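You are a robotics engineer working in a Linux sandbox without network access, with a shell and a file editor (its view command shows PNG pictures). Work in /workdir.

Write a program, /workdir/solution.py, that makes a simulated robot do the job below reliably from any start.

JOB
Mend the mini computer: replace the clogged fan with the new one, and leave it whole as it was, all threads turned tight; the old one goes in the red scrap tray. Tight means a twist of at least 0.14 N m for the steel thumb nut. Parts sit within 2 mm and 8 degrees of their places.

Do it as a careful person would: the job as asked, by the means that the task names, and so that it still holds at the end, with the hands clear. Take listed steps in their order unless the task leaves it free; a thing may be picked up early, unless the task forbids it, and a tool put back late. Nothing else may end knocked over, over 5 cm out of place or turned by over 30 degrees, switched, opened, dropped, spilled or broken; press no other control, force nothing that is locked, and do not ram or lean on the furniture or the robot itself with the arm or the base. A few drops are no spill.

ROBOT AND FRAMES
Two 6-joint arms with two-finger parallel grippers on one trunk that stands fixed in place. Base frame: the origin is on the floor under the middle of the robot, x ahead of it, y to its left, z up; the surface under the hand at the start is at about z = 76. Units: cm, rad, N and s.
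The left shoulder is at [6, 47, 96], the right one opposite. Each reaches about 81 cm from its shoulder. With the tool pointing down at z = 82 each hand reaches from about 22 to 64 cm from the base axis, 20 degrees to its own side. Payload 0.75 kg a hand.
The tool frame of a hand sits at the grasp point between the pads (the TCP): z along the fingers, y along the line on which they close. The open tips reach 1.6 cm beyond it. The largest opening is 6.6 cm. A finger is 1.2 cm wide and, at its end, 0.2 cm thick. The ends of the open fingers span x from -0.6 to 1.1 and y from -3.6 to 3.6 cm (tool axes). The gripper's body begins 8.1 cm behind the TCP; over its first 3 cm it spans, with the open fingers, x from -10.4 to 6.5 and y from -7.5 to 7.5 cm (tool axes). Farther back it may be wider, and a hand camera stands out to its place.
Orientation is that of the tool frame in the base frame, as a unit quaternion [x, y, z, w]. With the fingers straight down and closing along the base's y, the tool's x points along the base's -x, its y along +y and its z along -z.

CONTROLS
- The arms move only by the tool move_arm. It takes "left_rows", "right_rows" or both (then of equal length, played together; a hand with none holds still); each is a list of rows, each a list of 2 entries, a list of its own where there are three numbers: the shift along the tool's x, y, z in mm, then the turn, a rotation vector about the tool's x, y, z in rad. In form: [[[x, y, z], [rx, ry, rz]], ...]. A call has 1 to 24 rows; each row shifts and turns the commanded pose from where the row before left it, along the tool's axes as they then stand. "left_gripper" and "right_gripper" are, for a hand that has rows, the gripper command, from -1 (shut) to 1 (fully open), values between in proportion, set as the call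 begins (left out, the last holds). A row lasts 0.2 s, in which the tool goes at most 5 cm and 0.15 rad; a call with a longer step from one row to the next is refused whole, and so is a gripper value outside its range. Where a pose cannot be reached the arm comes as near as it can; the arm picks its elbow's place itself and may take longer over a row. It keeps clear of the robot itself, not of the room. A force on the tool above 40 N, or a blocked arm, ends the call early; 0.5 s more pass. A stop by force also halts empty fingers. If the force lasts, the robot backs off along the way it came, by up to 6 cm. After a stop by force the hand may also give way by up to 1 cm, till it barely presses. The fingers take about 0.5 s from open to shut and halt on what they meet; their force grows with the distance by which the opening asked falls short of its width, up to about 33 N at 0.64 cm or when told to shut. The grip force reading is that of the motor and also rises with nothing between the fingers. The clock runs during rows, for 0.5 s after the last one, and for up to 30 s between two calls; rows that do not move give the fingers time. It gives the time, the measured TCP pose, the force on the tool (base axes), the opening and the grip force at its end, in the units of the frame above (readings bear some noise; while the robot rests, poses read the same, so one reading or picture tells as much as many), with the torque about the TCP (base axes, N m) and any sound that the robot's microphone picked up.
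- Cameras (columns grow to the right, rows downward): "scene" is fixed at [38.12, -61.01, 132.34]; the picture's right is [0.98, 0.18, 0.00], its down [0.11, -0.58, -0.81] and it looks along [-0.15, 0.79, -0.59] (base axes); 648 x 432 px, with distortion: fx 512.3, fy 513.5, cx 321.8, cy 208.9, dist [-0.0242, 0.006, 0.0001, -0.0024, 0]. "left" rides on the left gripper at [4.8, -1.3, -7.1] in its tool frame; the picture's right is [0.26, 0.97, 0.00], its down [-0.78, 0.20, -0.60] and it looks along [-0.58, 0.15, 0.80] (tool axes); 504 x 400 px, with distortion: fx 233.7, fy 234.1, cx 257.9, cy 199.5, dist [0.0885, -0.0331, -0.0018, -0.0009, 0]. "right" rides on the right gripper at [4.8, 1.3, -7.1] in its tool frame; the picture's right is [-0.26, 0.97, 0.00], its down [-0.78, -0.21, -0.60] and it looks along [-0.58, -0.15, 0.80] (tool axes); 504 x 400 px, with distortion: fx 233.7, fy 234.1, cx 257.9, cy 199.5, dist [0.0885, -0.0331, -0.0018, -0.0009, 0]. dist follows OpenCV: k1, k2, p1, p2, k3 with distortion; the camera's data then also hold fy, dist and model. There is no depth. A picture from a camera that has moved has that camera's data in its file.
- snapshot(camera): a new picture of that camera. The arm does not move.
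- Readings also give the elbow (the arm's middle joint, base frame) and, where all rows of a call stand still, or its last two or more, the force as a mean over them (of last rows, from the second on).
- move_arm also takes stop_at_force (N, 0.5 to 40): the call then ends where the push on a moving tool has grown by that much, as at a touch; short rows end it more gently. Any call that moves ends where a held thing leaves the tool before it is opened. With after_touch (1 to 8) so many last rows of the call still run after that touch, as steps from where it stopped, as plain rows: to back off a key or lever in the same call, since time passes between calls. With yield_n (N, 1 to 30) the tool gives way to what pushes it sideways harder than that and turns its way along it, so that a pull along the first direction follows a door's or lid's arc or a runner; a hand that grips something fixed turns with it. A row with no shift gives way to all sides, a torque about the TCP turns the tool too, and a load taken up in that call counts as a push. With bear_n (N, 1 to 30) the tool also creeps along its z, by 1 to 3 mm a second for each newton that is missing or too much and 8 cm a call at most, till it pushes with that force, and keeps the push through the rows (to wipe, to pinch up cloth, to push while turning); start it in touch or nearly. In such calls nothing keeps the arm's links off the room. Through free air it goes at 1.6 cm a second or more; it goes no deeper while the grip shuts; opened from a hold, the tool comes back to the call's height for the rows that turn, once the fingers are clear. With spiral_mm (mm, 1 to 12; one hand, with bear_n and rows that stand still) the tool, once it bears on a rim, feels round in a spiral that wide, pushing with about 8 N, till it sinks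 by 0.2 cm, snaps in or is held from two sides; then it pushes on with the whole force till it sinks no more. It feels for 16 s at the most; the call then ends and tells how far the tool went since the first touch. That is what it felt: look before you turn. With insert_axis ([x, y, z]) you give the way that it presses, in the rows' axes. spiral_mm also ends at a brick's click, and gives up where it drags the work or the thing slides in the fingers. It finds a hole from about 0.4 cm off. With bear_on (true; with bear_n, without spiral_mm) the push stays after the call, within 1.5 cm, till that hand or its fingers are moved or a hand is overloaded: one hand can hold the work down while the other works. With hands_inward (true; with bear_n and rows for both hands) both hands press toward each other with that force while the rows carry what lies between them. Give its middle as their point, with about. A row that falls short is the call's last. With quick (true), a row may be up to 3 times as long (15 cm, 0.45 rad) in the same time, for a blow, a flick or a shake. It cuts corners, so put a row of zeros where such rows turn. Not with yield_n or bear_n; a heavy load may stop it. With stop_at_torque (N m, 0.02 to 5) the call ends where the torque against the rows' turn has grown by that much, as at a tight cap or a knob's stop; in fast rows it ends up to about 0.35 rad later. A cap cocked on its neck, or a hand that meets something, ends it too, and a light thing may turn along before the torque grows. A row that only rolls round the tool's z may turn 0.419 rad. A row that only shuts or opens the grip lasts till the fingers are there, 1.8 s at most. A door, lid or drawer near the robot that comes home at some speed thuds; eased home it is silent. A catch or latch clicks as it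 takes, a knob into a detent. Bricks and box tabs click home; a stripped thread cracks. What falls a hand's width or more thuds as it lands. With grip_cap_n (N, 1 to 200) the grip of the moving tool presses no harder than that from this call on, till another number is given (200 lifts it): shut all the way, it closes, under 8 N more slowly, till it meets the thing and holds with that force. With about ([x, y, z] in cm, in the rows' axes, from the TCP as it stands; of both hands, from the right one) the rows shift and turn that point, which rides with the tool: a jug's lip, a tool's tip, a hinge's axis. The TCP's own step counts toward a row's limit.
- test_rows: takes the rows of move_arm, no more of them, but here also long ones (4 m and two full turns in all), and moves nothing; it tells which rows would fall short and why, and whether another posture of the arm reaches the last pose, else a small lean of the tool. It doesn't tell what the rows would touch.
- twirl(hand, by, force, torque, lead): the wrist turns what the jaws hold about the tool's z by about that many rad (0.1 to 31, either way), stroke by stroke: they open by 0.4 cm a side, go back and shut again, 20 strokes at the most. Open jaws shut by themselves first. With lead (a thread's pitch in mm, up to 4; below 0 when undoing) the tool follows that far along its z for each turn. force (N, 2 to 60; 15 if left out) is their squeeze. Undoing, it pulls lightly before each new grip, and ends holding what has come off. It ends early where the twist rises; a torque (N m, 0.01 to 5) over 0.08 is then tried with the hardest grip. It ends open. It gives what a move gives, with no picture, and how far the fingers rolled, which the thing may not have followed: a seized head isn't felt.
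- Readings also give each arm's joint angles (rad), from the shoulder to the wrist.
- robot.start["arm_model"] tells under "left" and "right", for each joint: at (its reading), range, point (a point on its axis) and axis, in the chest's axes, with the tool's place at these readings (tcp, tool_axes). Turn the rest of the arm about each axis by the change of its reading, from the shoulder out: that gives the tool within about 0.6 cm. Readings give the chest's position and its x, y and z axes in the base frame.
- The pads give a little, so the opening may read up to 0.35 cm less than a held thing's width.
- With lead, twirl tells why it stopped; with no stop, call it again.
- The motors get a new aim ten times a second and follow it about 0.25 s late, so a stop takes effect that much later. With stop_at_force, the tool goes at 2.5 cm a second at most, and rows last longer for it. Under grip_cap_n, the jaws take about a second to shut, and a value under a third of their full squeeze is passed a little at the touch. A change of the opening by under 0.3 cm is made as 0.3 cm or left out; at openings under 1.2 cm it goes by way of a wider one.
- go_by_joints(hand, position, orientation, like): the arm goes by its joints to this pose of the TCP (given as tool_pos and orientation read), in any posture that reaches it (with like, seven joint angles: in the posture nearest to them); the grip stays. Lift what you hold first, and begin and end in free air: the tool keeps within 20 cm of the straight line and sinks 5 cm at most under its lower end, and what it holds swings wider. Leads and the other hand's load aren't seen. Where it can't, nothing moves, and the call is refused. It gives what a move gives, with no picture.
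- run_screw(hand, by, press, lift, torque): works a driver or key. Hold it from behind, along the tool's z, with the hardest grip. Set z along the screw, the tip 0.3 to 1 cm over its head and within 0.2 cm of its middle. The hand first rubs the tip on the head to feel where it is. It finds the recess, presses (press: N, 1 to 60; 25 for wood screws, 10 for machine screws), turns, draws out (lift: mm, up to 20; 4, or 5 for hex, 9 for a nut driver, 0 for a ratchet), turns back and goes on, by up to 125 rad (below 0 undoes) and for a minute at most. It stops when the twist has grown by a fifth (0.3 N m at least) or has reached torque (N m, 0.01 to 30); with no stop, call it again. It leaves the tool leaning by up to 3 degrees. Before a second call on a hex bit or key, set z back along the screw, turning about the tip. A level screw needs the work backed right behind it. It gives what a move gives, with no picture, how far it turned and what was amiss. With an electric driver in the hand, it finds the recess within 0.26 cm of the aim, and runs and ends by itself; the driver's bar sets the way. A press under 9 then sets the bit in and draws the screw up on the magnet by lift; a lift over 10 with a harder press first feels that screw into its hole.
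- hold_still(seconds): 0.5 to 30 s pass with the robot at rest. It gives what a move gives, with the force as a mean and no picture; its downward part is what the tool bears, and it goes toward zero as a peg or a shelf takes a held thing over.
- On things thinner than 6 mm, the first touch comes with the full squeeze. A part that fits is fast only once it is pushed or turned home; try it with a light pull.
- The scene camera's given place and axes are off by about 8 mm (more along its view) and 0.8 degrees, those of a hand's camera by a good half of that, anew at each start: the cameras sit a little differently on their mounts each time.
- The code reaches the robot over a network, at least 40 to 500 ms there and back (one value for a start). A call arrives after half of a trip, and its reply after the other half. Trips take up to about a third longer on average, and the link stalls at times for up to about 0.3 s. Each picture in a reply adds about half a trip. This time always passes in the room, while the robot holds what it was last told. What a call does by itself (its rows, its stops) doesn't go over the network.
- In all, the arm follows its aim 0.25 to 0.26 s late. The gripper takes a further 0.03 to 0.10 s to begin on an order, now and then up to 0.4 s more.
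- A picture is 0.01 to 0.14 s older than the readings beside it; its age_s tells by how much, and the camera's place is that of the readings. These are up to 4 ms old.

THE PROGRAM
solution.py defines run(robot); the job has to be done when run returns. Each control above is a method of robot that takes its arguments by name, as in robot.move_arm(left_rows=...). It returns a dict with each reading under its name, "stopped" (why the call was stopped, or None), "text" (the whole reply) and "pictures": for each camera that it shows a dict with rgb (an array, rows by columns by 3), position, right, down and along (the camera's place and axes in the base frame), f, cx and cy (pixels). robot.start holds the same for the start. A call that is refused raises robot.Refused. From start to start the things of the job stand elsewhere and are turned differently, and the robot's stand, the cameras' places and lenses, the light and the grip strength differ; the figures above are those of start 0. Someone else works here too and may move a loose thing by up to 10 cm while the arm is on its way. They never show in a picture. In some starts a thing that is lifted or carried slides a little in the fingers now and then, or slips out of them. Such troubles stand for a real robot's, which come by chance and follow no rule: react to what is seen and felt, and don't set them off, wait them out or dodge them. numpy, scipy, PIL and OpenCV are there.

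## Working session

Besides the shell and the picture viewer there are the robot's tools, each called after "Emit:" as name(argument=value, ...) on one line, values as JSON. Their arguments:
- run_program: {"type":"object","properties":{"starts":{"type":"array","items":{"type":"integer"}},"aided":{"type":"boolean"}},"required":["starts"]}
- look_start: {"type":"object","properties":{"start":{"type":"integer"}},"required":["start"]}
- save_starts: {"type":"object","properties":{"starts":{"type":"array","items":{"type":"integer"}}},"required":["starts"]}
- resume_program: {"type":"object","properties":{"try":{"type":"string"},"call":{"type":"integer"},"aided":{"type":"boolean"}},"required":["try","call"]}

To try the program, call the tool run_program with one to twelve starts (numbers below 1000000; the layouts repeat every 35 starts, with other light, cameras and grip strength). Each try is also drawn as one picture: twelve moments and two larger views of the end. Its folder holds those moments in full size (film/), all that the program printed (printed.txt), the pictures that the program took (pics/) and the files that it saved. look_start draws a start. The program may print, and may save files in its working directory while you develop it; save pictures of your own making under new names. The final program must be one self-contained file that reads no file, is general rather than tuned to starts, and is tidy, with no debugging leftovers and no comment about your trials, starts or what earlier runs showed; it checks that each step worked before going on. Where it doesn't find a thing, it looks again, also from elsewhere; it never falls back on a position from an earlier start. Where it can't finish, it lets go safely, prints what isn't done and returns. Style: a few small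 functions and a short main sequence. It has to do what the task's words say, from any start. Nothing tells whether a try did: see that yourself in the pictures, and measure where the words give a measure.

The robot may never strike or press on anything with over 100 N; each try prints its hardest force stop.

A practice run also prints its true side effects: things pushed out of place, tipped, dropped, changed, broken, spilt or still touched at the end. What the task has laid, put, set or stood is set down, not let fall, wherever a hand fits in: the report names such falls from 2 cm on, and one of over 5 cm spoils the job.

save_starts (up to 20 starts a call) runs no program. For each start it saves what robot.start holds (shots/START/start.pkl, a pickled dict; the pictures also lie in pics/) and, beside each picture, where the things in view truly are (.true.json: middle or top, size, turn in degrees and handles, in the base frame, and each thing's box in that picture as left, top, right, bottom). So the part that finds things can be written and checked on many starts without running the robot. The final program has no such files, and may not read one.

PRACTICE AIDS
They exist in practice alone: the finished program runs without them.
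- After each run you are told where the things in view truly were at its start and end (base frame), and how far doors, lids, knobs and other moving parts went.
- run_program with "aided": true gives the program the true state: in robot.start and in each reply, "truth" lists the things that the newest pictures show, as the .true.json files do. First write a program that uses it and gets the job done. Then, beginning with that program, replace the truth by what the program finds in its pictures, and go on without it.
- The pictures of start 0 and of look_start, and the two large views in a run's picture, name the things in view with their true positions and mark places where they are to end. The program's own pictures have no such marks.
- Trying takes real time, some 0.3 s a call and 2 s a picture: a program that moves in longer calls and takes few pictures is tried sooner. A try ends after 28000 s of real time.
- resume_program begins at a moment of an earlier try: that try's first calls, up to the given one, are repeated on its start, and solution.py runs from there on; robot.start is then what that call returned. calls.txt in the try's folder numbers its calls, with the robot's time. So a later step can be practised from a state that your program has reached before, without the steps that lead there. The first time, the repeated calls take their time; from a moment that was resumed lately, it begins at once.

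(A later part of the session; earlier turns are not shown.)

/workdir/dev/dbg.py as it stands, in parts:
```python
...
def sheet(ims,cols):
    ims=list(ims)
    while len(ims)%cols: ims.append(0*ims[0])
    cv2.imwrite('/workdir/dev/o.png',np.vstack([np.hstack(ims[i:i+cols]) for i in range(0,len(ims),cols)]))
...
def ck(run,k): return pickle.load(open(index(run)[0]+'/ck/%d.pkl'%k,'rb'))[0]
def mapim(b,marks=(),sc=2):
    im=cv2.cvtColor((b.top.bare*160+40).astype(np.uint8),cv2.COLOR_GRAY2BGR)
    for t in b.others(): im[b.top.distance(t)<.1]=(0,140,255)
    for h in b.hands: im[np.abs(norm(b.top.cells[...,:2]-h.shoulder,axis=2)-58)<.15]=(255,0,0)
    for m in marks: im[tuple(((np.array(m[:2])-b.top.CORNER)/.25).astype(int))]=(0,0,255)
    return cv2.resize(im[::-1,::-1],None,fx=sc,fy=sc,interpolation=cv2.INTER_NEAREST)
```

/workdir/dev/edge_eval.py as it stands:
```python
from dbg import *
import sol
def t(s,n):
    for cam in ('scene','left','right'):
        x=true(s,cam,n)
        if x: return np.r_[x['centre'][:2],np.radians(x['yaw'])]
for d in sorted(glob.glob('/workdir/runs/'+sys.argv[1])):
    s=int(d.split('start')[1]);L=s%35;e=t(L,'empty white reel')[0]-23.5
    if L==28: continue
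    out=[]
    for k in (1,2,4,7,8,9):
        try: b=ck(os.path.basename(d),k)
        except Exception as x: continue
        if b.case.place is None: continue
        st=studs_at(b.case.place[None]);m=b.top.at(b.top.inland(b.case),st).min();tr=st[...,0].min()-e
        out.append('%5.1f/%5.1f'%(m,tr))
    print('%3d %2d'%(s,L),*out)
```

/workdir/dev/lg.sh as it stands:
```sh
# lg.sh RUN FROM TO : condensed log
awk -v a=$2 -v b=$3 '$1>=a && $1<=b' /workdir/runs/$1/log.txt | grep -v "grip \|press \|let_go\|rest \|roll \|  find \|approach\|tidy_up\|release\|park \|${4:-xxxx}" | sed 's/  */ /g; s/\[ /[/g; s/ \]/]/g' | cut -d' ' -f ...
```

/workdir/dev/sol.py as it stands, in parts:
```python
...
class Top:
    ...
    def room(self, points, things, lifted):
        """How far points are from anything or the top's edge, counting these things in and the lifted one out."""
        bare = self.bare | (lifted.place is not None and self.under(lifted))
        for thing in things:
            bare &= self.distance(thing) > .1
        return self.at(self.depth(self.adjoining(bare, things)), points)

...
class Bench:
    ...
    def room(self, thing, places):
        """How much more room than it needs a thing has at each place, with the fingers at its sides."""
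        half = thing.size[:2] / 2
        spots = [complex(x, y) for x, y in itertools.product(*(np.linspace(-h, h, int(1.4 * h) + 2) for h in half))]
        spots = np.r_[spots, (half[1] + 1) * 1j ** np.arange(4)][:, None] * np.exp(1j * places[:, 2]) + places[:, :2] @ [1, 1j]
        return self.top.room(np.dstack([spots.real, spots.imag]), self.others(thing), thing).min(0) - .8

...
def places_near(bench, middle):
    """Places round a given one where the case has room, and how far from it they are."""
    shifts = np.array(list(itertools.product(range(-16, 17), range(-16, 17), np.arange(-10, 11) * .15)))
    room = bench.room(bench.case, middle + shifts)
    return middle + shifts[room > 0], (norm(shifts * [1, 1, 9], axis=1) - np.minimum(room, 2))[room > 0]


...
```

Emit:
run_program(starts=[150,185,220,255,128,154,148,155,147,161,168,142], aided=true)

```text
start 150: the program ran to its end; ended at 1238 s after 786 calls; force stops 0; side effects: none; picture: runs/071_start150/film.png
truly, at the start (base frame, cm): mini computer case middle [35.5, 6.9, 78.1], turned -57.0 degrees; vented lid middle [35.5, 6.9, 78.9], turned -57.0 degrees; new fan middle [39.0, -11.1, 76.5], turned 87.0 degrees; steel thumb nut middle [32.9, 10.9, 80.0], turned -57.0 degrees; steel thumb nut middle [38.1, 2.8, 80.0], turned -57.0 degrees; red scrap tray top [52.0, 6.1, 76.4], turned -76.0 degrees; empty white reel middle [53.5, -9.5, 77.2], turned -70.0 degrees; mug middle [63.0, -17.0, 80.7], turned -120.0 degrees; red scrap tray middle [52.0, 6.1, 77.1], turned -76.0 degrees; kitchen scale tare button middle [62.4, -2.5, 77.9], slid to -0.0 (shut 0.0, open 0.2); top desk drawer middle [48.5, -1.9, 61.8], slid to 0.0 (shut 0.0, open 36.0); water bottle middle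 [77.0, -18.0, 86.6], turned -70.0 degrees; kitchen scale middle [71.0, 3.0, 76.9], turned -90.0 degrees
truly, at the end (base frame, cm): mini computer case middle [38.3, 7.4, 78.1], turned -73.0 degrees; vented lid middle [38.3, 7.3, 78.9], turned -74.0 degrees; new fan middle [38.3, 7.4, 77.9], turned -73.0 degrees; steel thumb nut middle [36.9, 12.0, 80.0], turned -35.0 degrees; steel thumb nut middle [39.7, 2.8, 80.0], turned -62.0 degrees; clogged fan middle [52.1, 5.9, 76.9], turned 29.0 degrees; red scrap tray top [52.0, 6.1, 76.4], turned -76.0 degrees; empty white reel middle [53.5, -9.5, 77.2], turned -70.0 degrees; green practice board middle [59.5, 46.5, 77.4], turned -90.0 degrees; steel board holder middle [59.5, 46.5, 76.7], turned -90.0 degrees; red scrap tray middle [52.0, 6.1, 77.1], turned -76.0 degrees; soldering iron middle [66.1, 34.4, 79.9], turned -90.0 degrees; mug middle [63.0, -17.0, 80.7], turned -120.0 degrees
truly, parts that move: kitchen scale tare button slides from 0 (shut) to 2 (open) mm: -0 at the start, -0 to -0 on the way, -0 at the end; top desk drawer slides from 0 (shut) to 360 (open) mm: 0 at the start, 0 to 0 on the way, 0 at the end; middle desk drawer slides from 0 (shut) to 360 (open) mm: 0 at the start, 0 to 0 on the way, 0 at the end
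calls 786 t 1238.3 cpu 86 0:0 1:53 2:213 3:356 4:385 5:435 6:509 7:550 8:664 9:774 10:784

start 185: the program ran to its end; ended at 1218 s after 787 calls; force stops 0; side effects: none; picture: runs/071_start185/film.png
truly, at the start (base frame, cm): mini computer case middle [35.5, 6.9, 78.1], turned -57.0 degrees; vented lid middle [35.5, 6.9, 78.9], turned -57.0 degrees; new fan middle [39.0, -11.1, 76.5], turned 87.0 degrees; steel thumb nut middle [32.9, 10.9, 80.0], turned -57.0 degrees; steel thumb nut middle [38.1, 2.8, 80.0], turned -57.0 degrees; red scrap tray top [52.0, 6.1, 76.4], turned -76.0 degrees; red scrap tray middle [52.0, 6.1, 77.1], turned -76.0 degrees; empty white reel middle [53.5, -9.5, 77.2], turned -70.0 degrees; soldering iron middle [66.1, 34.5, 79.9], turned -90.0 degrees; green practice board middle [59.5, 46.5, 77.4], turned -90.0 degrees; soldering iron rest middle [66.0, 36.0, 78.3], turned -90.0 degrees; steel board holder middle [59.5, 46.5, 76.7], turned -90.0 degrees; mug middle [63.0, -17.0, 80.7], turned -120.0 degrees; kitchen scale tare button middle [62.4, -2.5, 77.9], slid to -0.0 (shut 0.0, open 0.2); lid middle [77.0, -18.0, 97.0], turned -70.0 degrees
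truly, at the end (base frame, cm): mini computer case middle [36.8, 8.2, 78.1], turned -71.0 degrees; vented lid middle [36.9, 8.1, 78.9], turned -71.0 degrees; new fan middle [36.8, 8.2, 77.9], turned 108.0 degrees; steel thumb nut middle [35.3, 12.7, 80.0], turned -60.0 degrees; steel thumb nut middle [38.4, 3.6, 80.0], turned -80.0 degrees; clogged fan middle [52.0, 5.9, 76.9], turned 74.0 degrees; red scrap tray top [51.9, 5.9, 76.4], turned -76.0 degrees; empty white reel middle [53.5, -9.5, 77.2], turned -70.0 degrees; green practice board middle [59.5, 46.5, 77.4], turned -90.0 degrees; steel board holder middle [59.5, 46.5, 76.7], turned -90.0 degrees; red scrap tray middle [51.9, 5.9, 77.1], turned -76.0 degrees; soldering iron middle [66.1, 34.5, 79.9], turned -90.0 degrees; mug middle [63.0, -17.0, 80.7], turned -120.0 degrees
truly, parts that move: kitchen scale tare button slides from 0 (shut) to 2 (open) mm: -0 at the start, -0 to -0 on the way, -0 at the end; top desk drawer slides from 0 (shut) to 360 (open) mm: 0 at the start, 0 to 0 on the way, 0 at the end; middle desk drawer slides from 0 (shut) to 360 (open) mm: 0 at the start, 0 to 0 on the way, 0 at the end
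354 scrap old fan: a pose is out of reach
calls 787 t 1218.4 cpu 91 0:0 1:60 2:187 3:291 4:315 5:389 6:451 7:485 8:637 9:775 10:785

start 220: the program ran to its end; ended at 1178 s after 740 calls; force stops 0; side effects: none; picture: runs/071_start220/film.png
truly, at the start (base frame, cm): mini computer case middle [35.5, 6.9, 78.1], turned -57.0 degrees; vented lid middle [35.5, 6.9, 78.9], turned -57.0 degrees; new fan middle [39.0, -11.1, 76.5], turned 87.0 degrees; steel thumb nut middle [32.9, 10.9, 80.0], turned -57.0 degrees; steel thumb nut middle [38.1, 2.8, 80.0], turned -57.0 degrees; clogged fan middle [35.5, 6.9, 77.9], turned -57.0 degrees; red scrap tray top [52.0, 6.1, 76.4], turned -76.0 degrees; red scrap tray middle [52.0, 6.1, 77.1], turned -76.0 degrees; empty white reel middle [53.5, -9.5, 77.2], turned -70.0 degrees; kitchen scale tare button middle [62.4, -2.5, 77.9], slid to -0.0 (shut 0.0, open 0.2); soldering iron middle [66.1, 34.5, 79.9], turned -90.0 degrees
truly, at the end (base frame, cm): mini computer case middle [36.7, 5.7, 78.1], turned -81.0 degrees; vented lid middle [36.7, 5.7, 78.9], turned -81.0 degrees; new fan middle [36.7, 5.7, 77.9], turned 99.0 degrees; steel thumb nut middle [35.9, 10.4, 80.0], turned -72.0 degrees; steel thumb nut middle [37.5, 1.0, 80.0], turned -89.0 degrees; clogged fan middle [51.9, 6.0, 76.9], turned 28.0 degrees; red scrap tray top [51.9, 6.1, 76.4], turned -76.0 degrees; empty white reel middle [53.5, -9.5, 77.2], turned -70.0 degrees; green practice board middle [59.5, 46.5, 77.4], turned -90.0 degrees; steel board holder middle [59.5, 46.5, 76.7], turned -90.0 degrees; red scrap tray middle [51.9, 6.1, 77.1], turned -76.0 degrees; mug middle [63.0, -17.0, 80.7], turned -120.0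 degrees
truly, parts that move: kitchen scale tare button slides from 0 (shut) to 2 (open) mm: -0 at the start, -0 to -0 on the way, -0 at the end; top desk drawer slides from 0 (shut) to 360 (open) mm: 0 at the start, 0 to 0 on the way, 0 at the end; middle desk drawer slides from 0 (shut) to 360 (open) mm: 0 at the start, 0 to 0 on the way, 0 at the end
calls 740 t 1177.8 cpu 78 0:0 1:50 2:157 3:277 4:302 5:358 6:427 7:470 8:578 9:707 10:739

start 255: the program ran to its end; ended at 1552 s after 974 calls; force stops 0; side effects: none; picture: runs/071_start255/film.png
truly, at the start (base frame, cm): mini computer case middle [35.5, 6.9, 78.1], turned -57.0 degrees; vented lid middle [35.5, 6.9, 78.9], turned -57.0 degrees; new fan middle [39.0, -11.1, 76.5], turned 87.0 degrees; steel thumb nut middle [32.9, 10.9, 80.0], turned -57.0 degrees; steel thumb nut middle [38.1, 2.8, 80.0], turned -57.0 degrees; clogged fan middle [35.5, 6.9, 77.9], turned -57.0 degrees; red scrap tray top [52.0, 6.1, 76.4], turned -76.0 degrees; empty white reel middle [53.5, -9.5, 77.2], turned -70.0 degrees; red scrap tray middle [52.0, 6.1, 77.1], turned -76.0 degrees; kitchen scale tare button middle [62.4, -2.5, 77.9], slid to -0.0 (shut 0.0, open 0.2); mug middle [63.0, -17.0, 80.7], turned -120.0 degrees; top desk drawer middle [48.5, -1.9, 61.8], slid to 0.0 (shut 0.0, open 36.0); kitchen scale middle [71.0, 3.0, 76.9], turned -90.0 degrees; lid middle [77.0, -18.0, 97.0], turned -70.0 degrees
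truly, at the end (base frame, cm): mini computer case middle [36.4, 11.7, 78.1], turned -73.0 degrees; vented lid middle [36.4, 11.7, 78.9], turned -73.0 degrees; new fan middle [36.4, 11.7, 77.9], turned 107.0 degrees; steel thumb nut middle [35.0, 16.3, 80.0], turned -42.0 degrees; steel thumb nut middle [37.8, 7.1, 80.0], turned -81.0 degrees; clogged fan middle [51.9, 6.5, 76.9], turned 178.0 degrees; red scrap tray top [52.0, 6.1, 76.4], turned -76.0 degrees; empty white reel middle [53.5, -9.5, 77.2], turned -70.0 degrees; green practice board middle [59.5, 46.5, 77.4], turned -90.0 degrees; steel board holder middle [59.5, 46.5, 76.7], turned -90.0 degrees; red scrap tray middle [52.0, 6.1, 77.1], turned -76.0 degrees; soldering iron middle [66.1, 34.5, 79.9], turned -90.0 degrees; mug middle [63.0, -17.0, 80.7], turned -120.0 degrees
truly, parts that move: kitchen scale tare button slides from 0 (shut) to 2 (open) mm: -0 at the start, -0 to -0 on the way, -0 at the end; top desk drawer slides from 0 (shut) to 360 (open) mm: 0 at the start, 0 to 0 on the way, 0 at the end; middle desk drawer slides from 0 (shut) to 360 (open) mm: 0 at the start, 0 to 0 on the way, 0 at the end; soldering switch slides from 0 (shut) to 12 (open) mm: 0 at the start, 0 to 0 on the way, 0 at the end
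802 put case back: the case is not back in its place
829 put case back: the case is not back in its place
856 put case back: the case is not back in its place
886 put case back: the case is not back in its place
919 put case back: the case is not back in its place
946 put case back: the case is not back in its place
973 put case back: the case is not back in its place
973 Not done: put case back
calls 974 t 1551.7 cpu 136 0:0 1:57 2:189 3:317 4:349 5:394 6:474 7:507 8:630 9:776 10:973 11:973

start 128: the program ran to its end; ended at 1229 s after 804 calls; force stops 0; side effects: none; picture: runs/071_start128/film.png
truly, at the start (base frame, cm): mini computer case middle [34.5, -2.3, 78.1], turned -103.0 degrees; vented lid middle [34.5, -2.3, 78.9], turned -103.0 degrees; new fan middle [37.9, 11.5, 76.5], turned -145.0 degrees; steel thumb nut middle [35.6, 2.4, 80.0], turned -103.0 degrees; steel thumb nut middle [33.4, -7.0, 80.0], turned -103.0 degrees; red scrap tray top [47.0, -0.3, 76.4], turned 161.0 degrees; empty white reel middle [48.5, -14.5, 77.2], turned -70.0 degrees; red scrap tray middle [47.0, -0.3, 77.1], turned 161.0 degrees; mug middle [58.0, -22.0, 80.7], turned -120.0 degrees; soldering iron middle [61.1, 29.5, 79.9], turned -90.0 degrees; kitchen scale tare button middle [57.4, -7.5, 77.9], slid to -0.0 (shut 0.0, open 0.2); soldering iron rest middle [61.0, 31.0, 78.3], turned -90.0 degrees; lid middle [72.0, -23.0, 97.0], turned -70.0 degrees; green practice board middle [54.5, 41.5, 77.4], turned -90.0 degrees; steel board holder middle [54.5, 41.5, 76.7], turned -90.0 degrees; water bottle middle [72.0, -23.0, 86.6], turned -70.0 degrees
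truly, at the end (base frame, cm): mini computer case middle [35.1, -2.3, 78.1], turned -103.0 degrees; vented lid middle [35.2, -2.3, 78.9], turned -103.0 degrees; new fan middle [35.1, -2.3, 77.9], turned -13.0 degrees; steel thumb nut middle [36.2, 2.4, 80.0], turned -69.0 degrees; steel thumb nut middle [34.1, -7.0, 80.0], turned -37.0 degrees; clogged fan middle [46.9, -0.6, 76.9], turned 176.0 degrees; red scrap tray top [47.0, -0.3, 76.4], turned 161.0 degrees; empty white reel middle [48.5, -14.5, 77.2], turned -70.0 degrees; green practice board middle [54.5, 41.5, 77.4], turned -90.0 degrees; steel board holder middle [54.5, 41.5, 76.7], turned -90.0 degrees; mug middle [58.0, -22.0, 80.7], turned -120.0 degrees; soldering iron middle [61.1, 29.5, 79.9], turned -90.0 degrees; soldering iron rest middle [61.0, 31.0, 78.3], turned -90.0 degrees; red scrap tray middle [47.0, -0.3, 77.1], turned 161.0 degrees
truly, parts that move: kitchen scale tare button slides from 0 (shut) to 2 (open) mm: -0 at the start, -0 to -0 on the way, -0 at the end; top desk drawer slides from 0 (shut) to 360 (open) mm: 0 at the start, 0 to 0 on the way, 0 at the end; spray head slides from 0 (shut) to 5 (open) mm: -0 at the start, -0 to -0 on the way, -0 at the end; middle desk drawer slides from 0 (shut) to 360 (open) mm: 0 at the start, 0 to 0 on the way, 0 at the end; soldering switch slides from 0 (shut) to 12 (open) mm: 0 at the start, 0 to 0 on the way, 0 at the end
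calls 804 t 1229.0 cpu 90 0:0 1:54 2:188 3:327 4:362 5:411 6:444 7:508 8:659 9:770 10:803

start 154: the program ran to its end; ended at 1336 s after 806 calls; force stops 0; side effects: none; picture: runs/071_start154/film.png
truly, at the start (base frame, cm): mini computer case middle [43.2, -1.2, 78.1], turned -80.0 degrees; vented lid middle [43.2, -1.2, 78.9], turned -80.0 degrees; new fan middle [38.2, 12.3, 76.5], turned 32.0 degrees; steel thumb nut middle [42.4, 3.5, 80.0], turned -80.0 degrees; steel thumb nut middle [44.1, -6.0, 80.0], turned -80.0 degrees; clogged fan middle [43.2, -1.2, 77.9], turned -80.0 degrees; red scrap tray top [35.0, -15.5, 76.4], turned 169.0 degrees; red scrap tray middle [35.0, -15.5, 77.1], turned 169.0 degrees; empty white reel middle [48.5, -14.5, 77.2], turned -70.0 degrees; mug middle [58.0, -22.0, 80.7], turned -120.0 degrees; soldering iron middle [61.1, 29.4, 79.9], turned -90.0 degrees; kitchen scale tare button middle [57.4, -7.5, 77.9], slid to -0.0 (shut 0.0, open 0.2); lid middle [72.0, -23.0, 97.0], turned -70.0 degrees; soldering iron rest middle [61.0, 31.0, 78.3], turned -90.0 degrees; green practice board middle [54.5, 41.5, 77.4], turned -90.0 degrees; steel board holder middle [54.5, 41.5, 76.7], turned -90.0 degrees
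truly, at the end (base frame, cm): mini computer case middle [43.4, -1.2, 78.1], turned -79.0 degrees; vented lid middle [43.4, -1.2, 78.9], turned -80.0 degrees; new fan middle [43.4, -1.2, 77.9], turned 101.0 degrees; steel thumb nut middle [42.5, 3.5, 80.0], turned -96.0 degrees; steel thumb nut middle [44.3, -5.9, 80.0], turned -51.0 degrees; clogged fan middle [35.2, -15.5, 76.9], turned 94.0 degrees; red scrap tray top [35.3, -15.4, 76.4], turned 168.0 degrees; red scrap tray middle [35.3, -15.4, 77.1], turned 168.0 degrees; empty white reel middle [48.5, -14.5, 77.2], turned -70.0 degrees; mug middle [58.0, -22.0, 80.7], turned -120.0 degrees; kitchen scale tare button middle [57.4, -7.5, 77.9], slid to -0.0 (shut 0.0, open 0.2)
truly, parts that move: kitchen scale tare button slides from 0 (shut) to 2 (open) mm: -0 at the start, -0 to -0 on the way, -0 at the end; soldering switch slides from 0 (shut) to 12 (open) mm: 0 at the start, 0 to 0 on the way, 0 at the end; top desk drawer slides from 0 (shut) to 360 (open) mm: 0 at the start, 0 to 0 on the way, 0 at the end; middle desk drawer slides from 0 (shut) to 360 (open) mm: 0 at the start, 0 to 0 on the way, 0 at the end
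395 scrap old fan: stopped in row 7 (left hand): the held thing left the tool; the commanded pose is now the measured one
calls 806 t 1336.0 cpu 87 0:0 1:50 2:198 3:321 4:345 5:425 6:461 7:498 8:624 9:772 10:805

start 148: the program ran to its end; ended at 1316 s after 778 calls; force stops 0; side effects: none; picture: runs/071_start148/film.png
truly, at the start (base frame, cm): mini computer case middle [43.1, 5.6, 78.1], turned -116.0 degrees; vented lid middle [43.1, 5.6, 78.9], turned -116.0 degrees; new fan middle [46.4, -7.4, 76.5], turned 131.0 degrees; steel thumb nut middle [45.3, 9.9, 80.0], turned -116.0 degrees; steel thumb nut middle [41.0, 1.3, 80.0], turned -116.0 degrees; clogged fan middle [43.1, 5.6, 77.9], turned -116.0 degrees; red scrap tray top [46.9, -21.7, 76.4], turned -82.0 degrees; red scrap tray middle [46.9, -21.7, 77.1], turned -82.0 degrees; empty white reel middle [58.5, -14.5, 77.2], turned -70.0 degrees; mug middle [68.0, -22.0, 80.7], turned -120.0 degrees; kitchen scale tare button middle [67.4, -7.5, 77.9], slid to -0.0 (shut 0.0, open 0.2); top desk drawer middle [53.5, -6.9, 61.8], slid to 0.0 (shut 0.0, open 36.0)
truly, at the end (base frame, cm): mini computer case middle [43.5, 8.8, 78.1], turned -114.0 degrees; vented lid middle [43.5, 8.7, 78.9], turned -114.0 degrees; new fan middle [43.5, 8.8, 77.9], turned 156.0 degrees; steel thumb nut middle [45.5, 13.1, 80.0], turned -151.0 degrees; steel thumb nut middle [41.5, 4.4, 80.0], turned -5.0 degrees; clogged fan middle [47.1, -21.5, 76.9], turned -97.0 degrees; red scrap tray top [46.9, -21.7, 76.4], turned -82.0 degrees; red scrap tray middle [46.9, -21.7, 77.1], turned -82.0 degrees; empty white reel middle [58.5, -14.5, 77.2], turned -70.0 degrees; green practice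 board middle [64.5, 41.5, 77.4], turned -90.0 degrees; steel board holder middle [64.5, 41.5, 76.7], turned -90.0 degrees
truly, parts that move: kitchen scale tare button slides from 0 (shut) to 2 (open) mm: -0 at the start, -0 to -0 on the way, -0 at the end; top desk drawer slides from 0 (shut) to 360 (open) mm: 0 at the start, 0 to 0 on the way, 0 at the end; middle desk drawer slides from 0 (shut) to 360 (open) mm: 0 at the start, 0 to 0 on the way, 0 at the end
calls 778 t 1315.8 cpu 84 0:0 1:50 2:162 3:293 4:318 5:392 6:451 7:495 8:614 9:766 10:776

start 155: the program ran to its end; ended at 1521 s after 891 calls; force stops 0; side effects: none; picture: runs/071_start155/film.png
truly, at the start (base frame, cm): mini computer case middle [35.2, 5.2, 78.1], turned -151.0 degrees; vented lid middle [35.2, 5.2, 78.9], turned -151.0 degrees; new fan middle [48.5, -1.9, 76.5], turned -12.0 degrees; steel thumb nut middle [39.4, 7.5, 80.0], turned -151.0 degrees; steel thumb nut middle [31.0, 2.9, 80.0], turned -151.0 degrees; clogged fan middle [35.2, 5.2, 77.9], turned -151.0 degrees; red scrap tray top [36.0, -14.5, 76.4], turned 91.0 degrees; red scrap tray middle [36.0, -14.5, 77.1], turned 91.0 degrees; empty white reel middle [48.5, -14.5, 77.2], turned -70.0 degrees; mug middle [58.0, -22.0, 80.7], turned -120.0 degrees; kitchen scale tare button middle [57.4, -7.5, 77.9], slid to -0.0 (shut 0.0, open 0.2); soldering iron middle [61.1, 29.4, 79.9], turned -90.0 degrees; lid middle [72.0, -23.0, 97.0], turned -70.0 degrees; soldering iron rest middle [61.0, 31.0, 78.3], turned -90.0 degrees; kitchen scale middle [66.0, -2.0, 76.9], turned -90.0 degrees; green practice board middle [54.5, 41.5, 77.4], turned -90.0 degrees
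truly, at the end (base frame, cm): mini computer case middle [35.1, 7.7, 78.1], turned -146.0 degrees; vented lid middle [35.1, 7.7, 78.9], turned -147.0 degrees; steel thumb nut middle [39.1, 10.4, 80.0], turned -134.0 degrees; steel thumb nut middle [31.1, 5.0, 80.0], turned -157.0 degrees; clogged fan middle [35.4, -14.5, 76.9], turned -89.0 degrees; red scrap tray top [36.1, -14.3, 76.4], turned 90.0 degrees; red scrap tray middle [36.1, -14.3, 77.1], turned 90.0 degrees; empty white reel middle [48.5, -14.5, 77.2], turned -70.0 degrees; green practice board middle [54.5, 41.5, 77.4], turned -90.0 degrees; steel board holder middle [54.5, 41.5, 76.7], turned -90.0 degrees; mug middle [58.0, -22.0, 80.7], turned -120.0 degrees; kitchen scale tare button middle [57.4, -7.5, 77.9], slid to -0.0 (shut 0.0, open 0.2)
truly, parts that move: kitchen scale tare button slides from 0 (shut) to 2 (open) mm: -0 at the start, -0 to -0 on the way, -0 at the end; top desk drawer slides from 0 (shut) to 360 (open) mm: 0 at the start, 0 to 0 on the way, 0 at the end; spray head slides from 0 (shut) to 5 (open) mm: -0 at the start, -0 to -0 on the way, -0 at the end; middle desk drawer slides from 0 (shut) to 360 (open) mm: 0 at the start, 0 to 0 on the way, 0 at the end
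388 scrap old fan: stopped in row 9 (left hand): the held thing left the tool; the commanded pose is now the measured one
calls 891 t 1521.0 cpu 108 0:0 1:62 2:194 3:309 4:343 5:431 6:526 7:573 8:725 9:879 10:889

start 147: the program ran to its end; ended at 1308 s after 803 calls; force stops 0; side effects: none; picture: runs/071_start147/film.png
truly, at the start (base frame, cm): mini computer case middle [37.9, -5.2, 78.1], turned -82.0 degrees; vented lid middle [37.9, -5.2, 78.9], turned -82.0 degrees; new fan middle [49.6, 12.5, 76.5], turned -59.0 degrees; steel thumb nut middle [37.2, -0.5, 80.0], turned -82.0 degrees; steel thumb nut middle [38.5, -10.0, 80.0], turned -82.0 degrees; clogged fan middle [37.9, -5.2, 77.9], turned -82.0 degrees; red scrap tray top [52.5, -3.3, 76.4], turned -163.0 degrees; red scrap tray middle [52.5, -3.3, 77.1], turned -163.0 degrees; soldering iron middle [66.1, 24.4, 79.9], turned -90.0 degrees; green practice board middle [59.5, 36.5, 77.4], turned -90.0 degrees; steel board holder middle [59.5, 36.5, 76.7], turned -90.0 degrees; soldering iron rest middle [66.0, 26.0, 78.3], turned -90.0 degrees; empty white reel middle [53.5, -19.5, 77.2], turned -70.0 degrees; kitchen scale tare button middle [62.4, -12.5, 77.9], slid to -0.0 (shut 0.0, open 0.2)
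truly, at the end (base frame, cm): mini computer case middle [38.2, -5.3, 78.1], turned -83.0 degrees; vented lid middle [38.2, -5.3, 78.9], turned -83.0 degrees; new fan middle [38.2, -5.3, 77.9], turned 97.0 degrees; steel thumb nut middle [37.6, -0.5, 80.0], turned -161.0 degrees; steel thumb nut middle [38.8, -10.1, 80.0], turned -29.0 degrees; clogged fan middle [52.6, -3.0, 76.9], turned -178.0 degrees; red scrap tray top [52.6, -3.2, 76.4], turned -163.0 degrees; empty white reel middle [53.5, -19.5, 77.2], turned -70.0 degrees; green practice board middle [59.5, 36.5, 77.4], turned -90.0 degrees; steel board holder middle [59.5, 36.5, 76.7], turned -90.0 degrees; mug middle [63.0, -27.0, 80.7], turned -120.0 degrees; red scrap tray middle [52.6, -3.2, 77.1], turned -163.0 degrees
truly, parts that move: kitchen scale tare button slides from 0 (shut) to 2 (open) mm: -0 at the start, -0 to -0 on the way, -0 at the end; top desk drawer slides from 0 (shut) to 360 (open) mm: 0 at the start, 0 to 0 on the way, 0 at the end; middle desk drawer slides from 0 (shut) to 360 (open) mm: 0 at the start, 0 to 0 on the way, 0 at the end
25 look round: the left camera does not see its fingers
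calls 803 t 1307.9 cpu 86 0:0 1:81 2:211 3:327 4:356 5:429 6:466 7:516 8:643 9:768 10:802

start 161: the program ran to its end; ended at 1436 s after 801 calls; force stops 0; side effects: none; picture: runs/071_start161/film.png
truly, at the start (base frame, cm): mini computer case middle [34.1, 1.0, 78.1], turned -78.0 degrees; vented lid middle [34.1, 1.0, 78.9], turned -78.0 degrees; new fan middle [34.3, -10.3, 76.5], turned 111.0 degrees; steel thumb nut middle [33.2, 5.7, 80.0], turned -78.0 degrees; steel thumb nut middle [35.1, -3.7, 80.0], turned -78.0 degrees; clogged fan middle [34.1, 1.0, 77.9], turned -78.0 degrees; red scrap tray top [46.9, 6.7, 76.4], turned 34.0 degrees; red scrap tray middle [46.9, 6.7, 77.1], turned 34.0 degrees; empty white reel middle [48.5, -14.5, 77.2], turned -70.0 degrees; mug middle [58.0, -22.0, 80.7], turned -120.0 degrees; kitchen scale tare button middle [57.4, -7.5, 77.9], slid to -0.0 (shut 0.0, open 0.2); soldering iron middle [61.1, 29.5, 79.9], turned -90.0 degrees; soldering iron rest middle [61.0, 31.0, 78.3], turned -90.0 degrees; lid middle [72.0, -23.0, 97.0], turned -70.0 degrees; steel board holder middle [54.5, 41.5, 76.7], turned -90.0 degrees; kitchen scale middle [66.0, -2.0, 76.9], turned -90.0 degrees
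truly, at the end (base frame, cm): mini computer case middle [33.6, 1.1, 78.1], turned -75.0 degrees; vented lid middle [33.6, 1.1, 78.9], turned -76.0 degrees; new fan middle [33.6, 1.1, 77.9], turned -165.0 degrees; steel thumb nut middle [32.4, 5.7, 80.0], turned -141.0 degrees; steel thumb nut middle [34.8, -3.6, 80.0], turned -95.0 degrees; clogged fan middle [47.1, 6.6, 76.9], turned -117.0 degrees; red scrap tray top [47.0, 6.7, 76.4], turned 34.0 degrees; empty white reel middle [48.5, -14.5, 77.2], turned -70.0 degrees; red scrap tray middle [47.0, 6.7, 77.1], turned 34.0 degrees; mug middle [58.0, -22.0, 80.7], turned -120.0 degrees
truly, parts that move: kitchen scale tare button slides from 0 (shut) to 2 (open) mm: -0 at the start, -0 to -0 on the way, -0 at the end; top desk drawer slides from 0 (shut) to 360 (open) mm: 0 at the start, 0 to 0 on the way, 0 at the end; spray head slides from 0 (shut) to 5 (open) mm: -0 at the start, -0 to -0 on the way, -0 at the end; middle desk drawer slides from 0 (shut) to 360 (open) mm: 0 at the start, 0 to 0 on the way, 0 at the end
calls 801 t 1435.6 cpu 84 0:0 1:54 2:163 3:269 4:296 5:346 6:415 7:454 8:645 9:762 10:800

start 168: the program ran to its end; ended at 1099 s after 714 calls; force stops 0; side effects: none; picture: runs/071_start168/film.png
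truly, at the start (base frame, cm): mini computer case middle [43.7, -5.9, 78.1], turned -140.0 degrees; vented lid middle [43.7, -5.9, 78.9], turned -140.0 degrees; new fan middle [50.0, -17.2, 76.5], turned 158.0 degrees; steel thumb nut middle [47.4, -2.9, 80.0], turned -140.0 degrees; steel thumb nut middle [40.0, -9.0, 80.0], turned -140.0 degrees; clogged fan middle [43.7, -5.9, 77.9], turned -140.0 degrees; red scrap tray top [30.6, -17.1, 76.4], turned -162.0 degrees; empty white reel middle [38.2, -30.4, 77.2], turned -115.0 degrees; red scrap tray middle [30.6, -17.1, 77.1], turned -162.0 degrees; mug middle [39.6, -42.4, 80.7], turned -165.0 degrees; kitchen scale tare button middle [49.4, -31.7, 77.9], slid to -0.0 (shut 0.0, open 0.2); water bottle middle [48.8, -53.0, 86.6], turned -115.0 degrees; kitchen scale middle [59.4, -33.9, 76.9], turned -135.0 degrees
truly, at the end (base frame, cm): mini computer case middle [44.7, -5.9, 78.1], turned -158.0 degrees; vented lid middle [44.7, -5.9, 78.9], turned -158.0 degrees; new fan middle [44.7, -5.9, 77.9], turned 112.0 degrees; steel thumb nut middle [49.1, -4.1, 80.0], turned -71.0 degrees; steel thumb nut middle [40.2, -7.7, 80.0], turned -95.0 degrees; clogged fan middle [30.9, -17.0, 76.9], turned -178.0 degrees; red scrap tray top [30.6, -17.1, 76.4], turned -162.0 degrees; empty white reel middle [38.2, -30.4, 77.2], turned -115.0 degrees; mug middle [39.6, -42.4, 80.7], turned -165.0 degrees; red scrap tray middle [30.6, -17.1, 77.1], turned -162.0 degrees; kitchen scale tare button middle [49.4, -31.7, 77.9], slid to -0.0 (shut 0.0, open 0.2); water bottle middle [48.8, -53.0, 86.6], turned -115.0 degrees; kitchen scale middle [59.4, -33.9, 76.9], turned -135.0 degrees
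truly, parts that move: kitchen scale tare button slides from 0 (shut) to 2 (open) mm: -0 at the start, -0 to -0 on the way, -0 at the end; top desk drawer slides from 0 (shut) to 360 (open) mm: 0 at the start, 0 to 0 on the way, 0 at the end; middle desk drawer slides from 0 (shut) to 360 (open) mm: 0 at the start, 0 to 0 on the way, 0 at the end
calls 714 t 1099.4 cpu 76 0:0 1:49 2:172 3:280 4:307 5:354 6:390 7:427 8:540 9:680 10:712

start 142: the program ran to its end; ended at 1327 s after 801 calls; force stops 0; side effects: none; picture: runs/071_start142/film.png
truly, at the start (base frame, cm): mini computer case middle [39.5, 15.7, 78.1], turned -61.0 degrees; vented lid middle [39.5, 15.7, 78.9], turned -61.0 degrees; new fan middle [44.5, -1.5, 76.5], turned -24.0 degrees; steel thumb nut middle [37.2, 19.9, 80.0], turned -61.0 degrees; steel thumb nut middle [41.9, 11.5, 80.0], turned -61.0 degrees; clogged fan middle [39.5, 15.7, 77.9], turned -61.0 degrees; red scrap tray top [41.7, -17.9, 76.4], turned -78.0 degrees; red scrap tray middle [41.7, -17.9, 77.1], turned -78.0 degrees; empty white reel middle [53.5, -9.5, 77.2], turned -70.0 degrees; kitchen scale tare button middle [62.4, -2.5, 77.9], slid to -0.0 (shut 0.0, open 0.2); mug middle [63.0, -17.0, 80.7], turned -120.0 degrees; top desk drawer middle [48.5, -1.9, 61.8], slid to 0.0 (shut 0.0, open 36.0); soldering iron middle [66.1, 34.4, 79.9], turned -90.0 degrees; kitchen scale middle [71.0, 3.0, 76.9], turned -90.0 degrees; soldering iron rest middle [66.0, 36.0, 78.3], turned -90.0 degrees; green practice board middle [59.5, 46.5, 77.4], turned -90.0 degrees
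truly, at the end (base frame, cm): mini computer case middle [41.5, 16.4, 78.1], turned -53.0 degrees; vented lid middle [41.5, 16.4, 78.9], turned -53.0 degrees; new fan middle [41.5, 16.4, 77.9], turned -143.0 degrees; steel thumb nut middle [38.6, 20.2, 80.0], turned -20.0 degrees; steel thumb nut middle [44.4, 12.6, 80.0], turned -17.0 degrees; clogged fan middle [42.0, -17.8, 76.9], turned 87.0 degrees; red scrap tray top [41.8, -17.9, 76.4], turned -78.0 degrees; red scrap tray middle [41.8, -17.9, 77.1], turned -78.0 degrees; empty white reel middle [53.5, -9.5, 77.2], turned -70.0 degrees; soldering iron middle [66.1, 34.4, 79.9], turned -90.0 degrees; mug middle [63.0, -17.0, 80.7], turned -120.0 degrees
truly, parts that move: kitchen scale tare button slides from 0 (shut) to 2 (open) mm: -0 at the start, -0 to -0 on the way, -0 at the end; top desk drawer slides from 0 (shut) to 360 (open) mm: 0 at the start, 0 to 0 on the way, 0 at the end; soldering switch slides from 0 (shut) to 12 (open) mm: 0 at the start, 0 to 0 on the way, 0 at the end; middle desk drawer slides from 0 (shut) to 360 (open) mm: 0 at the start, 0 to 0 on the way, 0 at the end
calls 801 t 1327.1 cpu 87 0:0 1:49 2:158 3:269 4:315 5:398 6:479 7:522 8:655 9:772 10:800
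```

```bash
cd /workdir/dev; python - <<'E'
from dbg import *
import sol
ims=[]
for s in (255,220,150):
  for k in (1,9,10):
    b=ck('071_start%d'%s,k)
    pl,c=places_near(b,b.home);i=c.argmin();print(s,k,b.home,b.case.place,'best',pl[i],c[i],'room home',b.room(b.case,b.home[None]))
    im=mapim(b,[b.home],sc=3);im[3*(219-48),::3]=(0,0,255);cv2.putText(im,'%d %d'%(s,k),(304,136),0,.55,(0,255,255),2);ims.append(im[120:600,300:800])
sheet(ims,3)
E
python edge_eval.py '071_start*'; sh lg.sh 071_start147 0 30; sh lg.sh 071_start185 315 360
```

```text
255 1 [35.52  7.35 -0.96] [35.52  7.35 -0.96] best [37.52  7.35 -1.11] 0.7364231547190148 room home [-0.8]
255 9 [35.52  7.35 -0.96] [36.41 11.77 -1.39] best [37.52 10.35 -0.96] 3.286231848450592 room home [-0.8]
255 10 [35.52  7.35 -0.96] [36.59 11.42 -1.26] best [37.52  9.35 -0.81] 2.7075243007638927 room home [-0.8]
220 1 [35.91  6.93 -0.96] [35.91  6.93 -0.96] best [35.91  6.93 -0.96] -0.48124998807907104 room home [0.48]
220 9 [35.91  6.93 -0.96] [35.87 11.5  -0.4 ] best [36.91  7.93 -1.11] -0.04487852039828488 room home [-0.07]
220 10 [35.91  6.93 -0.96] [36.97  5.84 -1.41] best [36.91  7.93 -1.11] -0.038459576993133515 room home [0.02]
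150 1 [35.7   6.97 -0.98] [35.7   6.97 -0.98] best [37.7   6.97 -1.13] 0.5020481547190148 room home [-0.67]
150 9 [35.7   6.97 -0.98] [38.41  7.21 -1.28] best [37.7   6.97 -1.13] 1.3589879473520714 room home [-0.8]
150 10 [35.7   6.97 -0.98] [38.57  7.05 -1.29] best [37.7   5.97 -0.98] 1.153255429816074 room home [-0.8]
128 23   8.7/  8.5   6.8/  6.5   6.6/  6.1   7.0/  6.5   6.5/  6.0   4.8/  4.3
142  2   7.7/  6.9   7.5/  6.8   8.5/  7.7   8.5/  7.7   6.7/  6.0   5.7/  5.0
147  7   8.0/  7.2   6.6/  5.9   8.5/  7.5   8.8/  7.8   9.4/  8.4   8.9/  7.9
148  8   6.9/  6.2   9.1/  8.5   6.5/  5.8   6.3/  5.5   7.0/  6.2   7.0/  6.2
150 10   3.8/  3.0   5.8/  5.1   7.1/  6.4   7.5/  6.7   8.8/  8.1   7.8/  7.0
154 14  12.9/ 17.2  11.4/ 12.0  12.1/ 12.1  12.2/ 12.5  12.9/ 12.0  12.4/ 11.4
155 15   7.0/  6.2   6.2/  5.5   5.6/  4.8   5.2/  4.5   5.3/  4.6   6.7/  6.0
161 21   8.6/  7.6   6.6/  5.6   6.2/  5.2   6.4/  5.4   6.2/  5.3   5.8/  4.9
185 10   3.5/  3.0   5.9/  5.4   4.7/  4.4   4.9/  4.7   6.9/  6.6   6.1/  5.8
220 10   6.9/  3.2   6.5/  2.8   5.8/  2.1   5.9/  2.2   6.2/  2.4   5.4/  1.5
255 10   3.5/  2.8   6.2/  5.6   5.9/  5.4   6.3/  5.5   5.0/  4.2   6.3/  5.5
0 === STEP 0 look_round
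3 spot tray
4 spot case
5 spot new fan
11 calibrate left 0 [4.8 -1.27 -7.06]
17 calibrate left 0 [4.8 -1.27 -7.06]
24 calibrate left 0 [4.8 -1.27 -7.06]
25 PRINT look round: the left camera does not see its fingers
28 spot tray
29 spot case
30 spot new fan
315 look left lid True s 0.89 n 248 [46.18 17.88 3.14] err [0.48 0.48 0.] 1.1 tilt 0 tool [0.34 0.05 5.66]
315 === STEP 4 scrap_old_fan
315 pull_old_fan 
315 bring_case_near 
315 plan_pull 
320 look right case True s 0.84 n 250 [36.83 8.19 -0.8] err [-0.67 0.09 0.] -0.6 tilt 0 tool [5.34 0.26 10.13]
323 look right case True s 0.80 n 271 [36.84 8.38 -0.78] err [-0.66 0.28 0.] 0.3 tilt 0 tool [5.25 -1.03 6.39]
331 look left case True s 0.81 n 194 [37.72 8.47 -0.79] err [0.32 0.47 0.] 1.0 tilt 0 tool [-0.91 0.33 8.41]
334 look left case True s 0.82 n 210 [37.76 8.42 -0.79] err [0.36 0.42 0.] 0.9 tilt 0 tool [-0.09 1.29 6.19]
336 look left case True s 0.83 n 206 [37.8 8.38 -0.79] err [0.4 0.38 0.] 0.7 tilt 0 tool [0.07 1.15 6.06]
338 look left case True s 0.82 n 207 [37.8 8.4 -0.8] err [0.4 0.4 0.] 0.4 tilt 0 tool [0.03 1.14 4.4]
340 look left case True s 0.72 n 239 [37.86 8.35 -0.8] err [0.46 0.35 0.] 0.3 tilt 0 tool [-0.01 1.09 3.28]
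340 lift_from_case old fan 0 1.7
342 !! move_arm ['heard: pop'] None ['heard']
352 look left tray True s 0.85 n 41 [52.6 6.45 -1.33] err [0.6 0.35 -0.] -0.1 tilt 0 tool [-0.47 -1.36 9.11]
354 PRINT scrap old fan: a pose is out of reach
359 set_down left [35. 1. 2.09]
360 load left old fan s 0.82 n 69 [0.06 0. 2.18] at [34.93 1.01 79.33] tilt 0.3 err [0.63 0.11 0.33] -0.3 tilt 1
```

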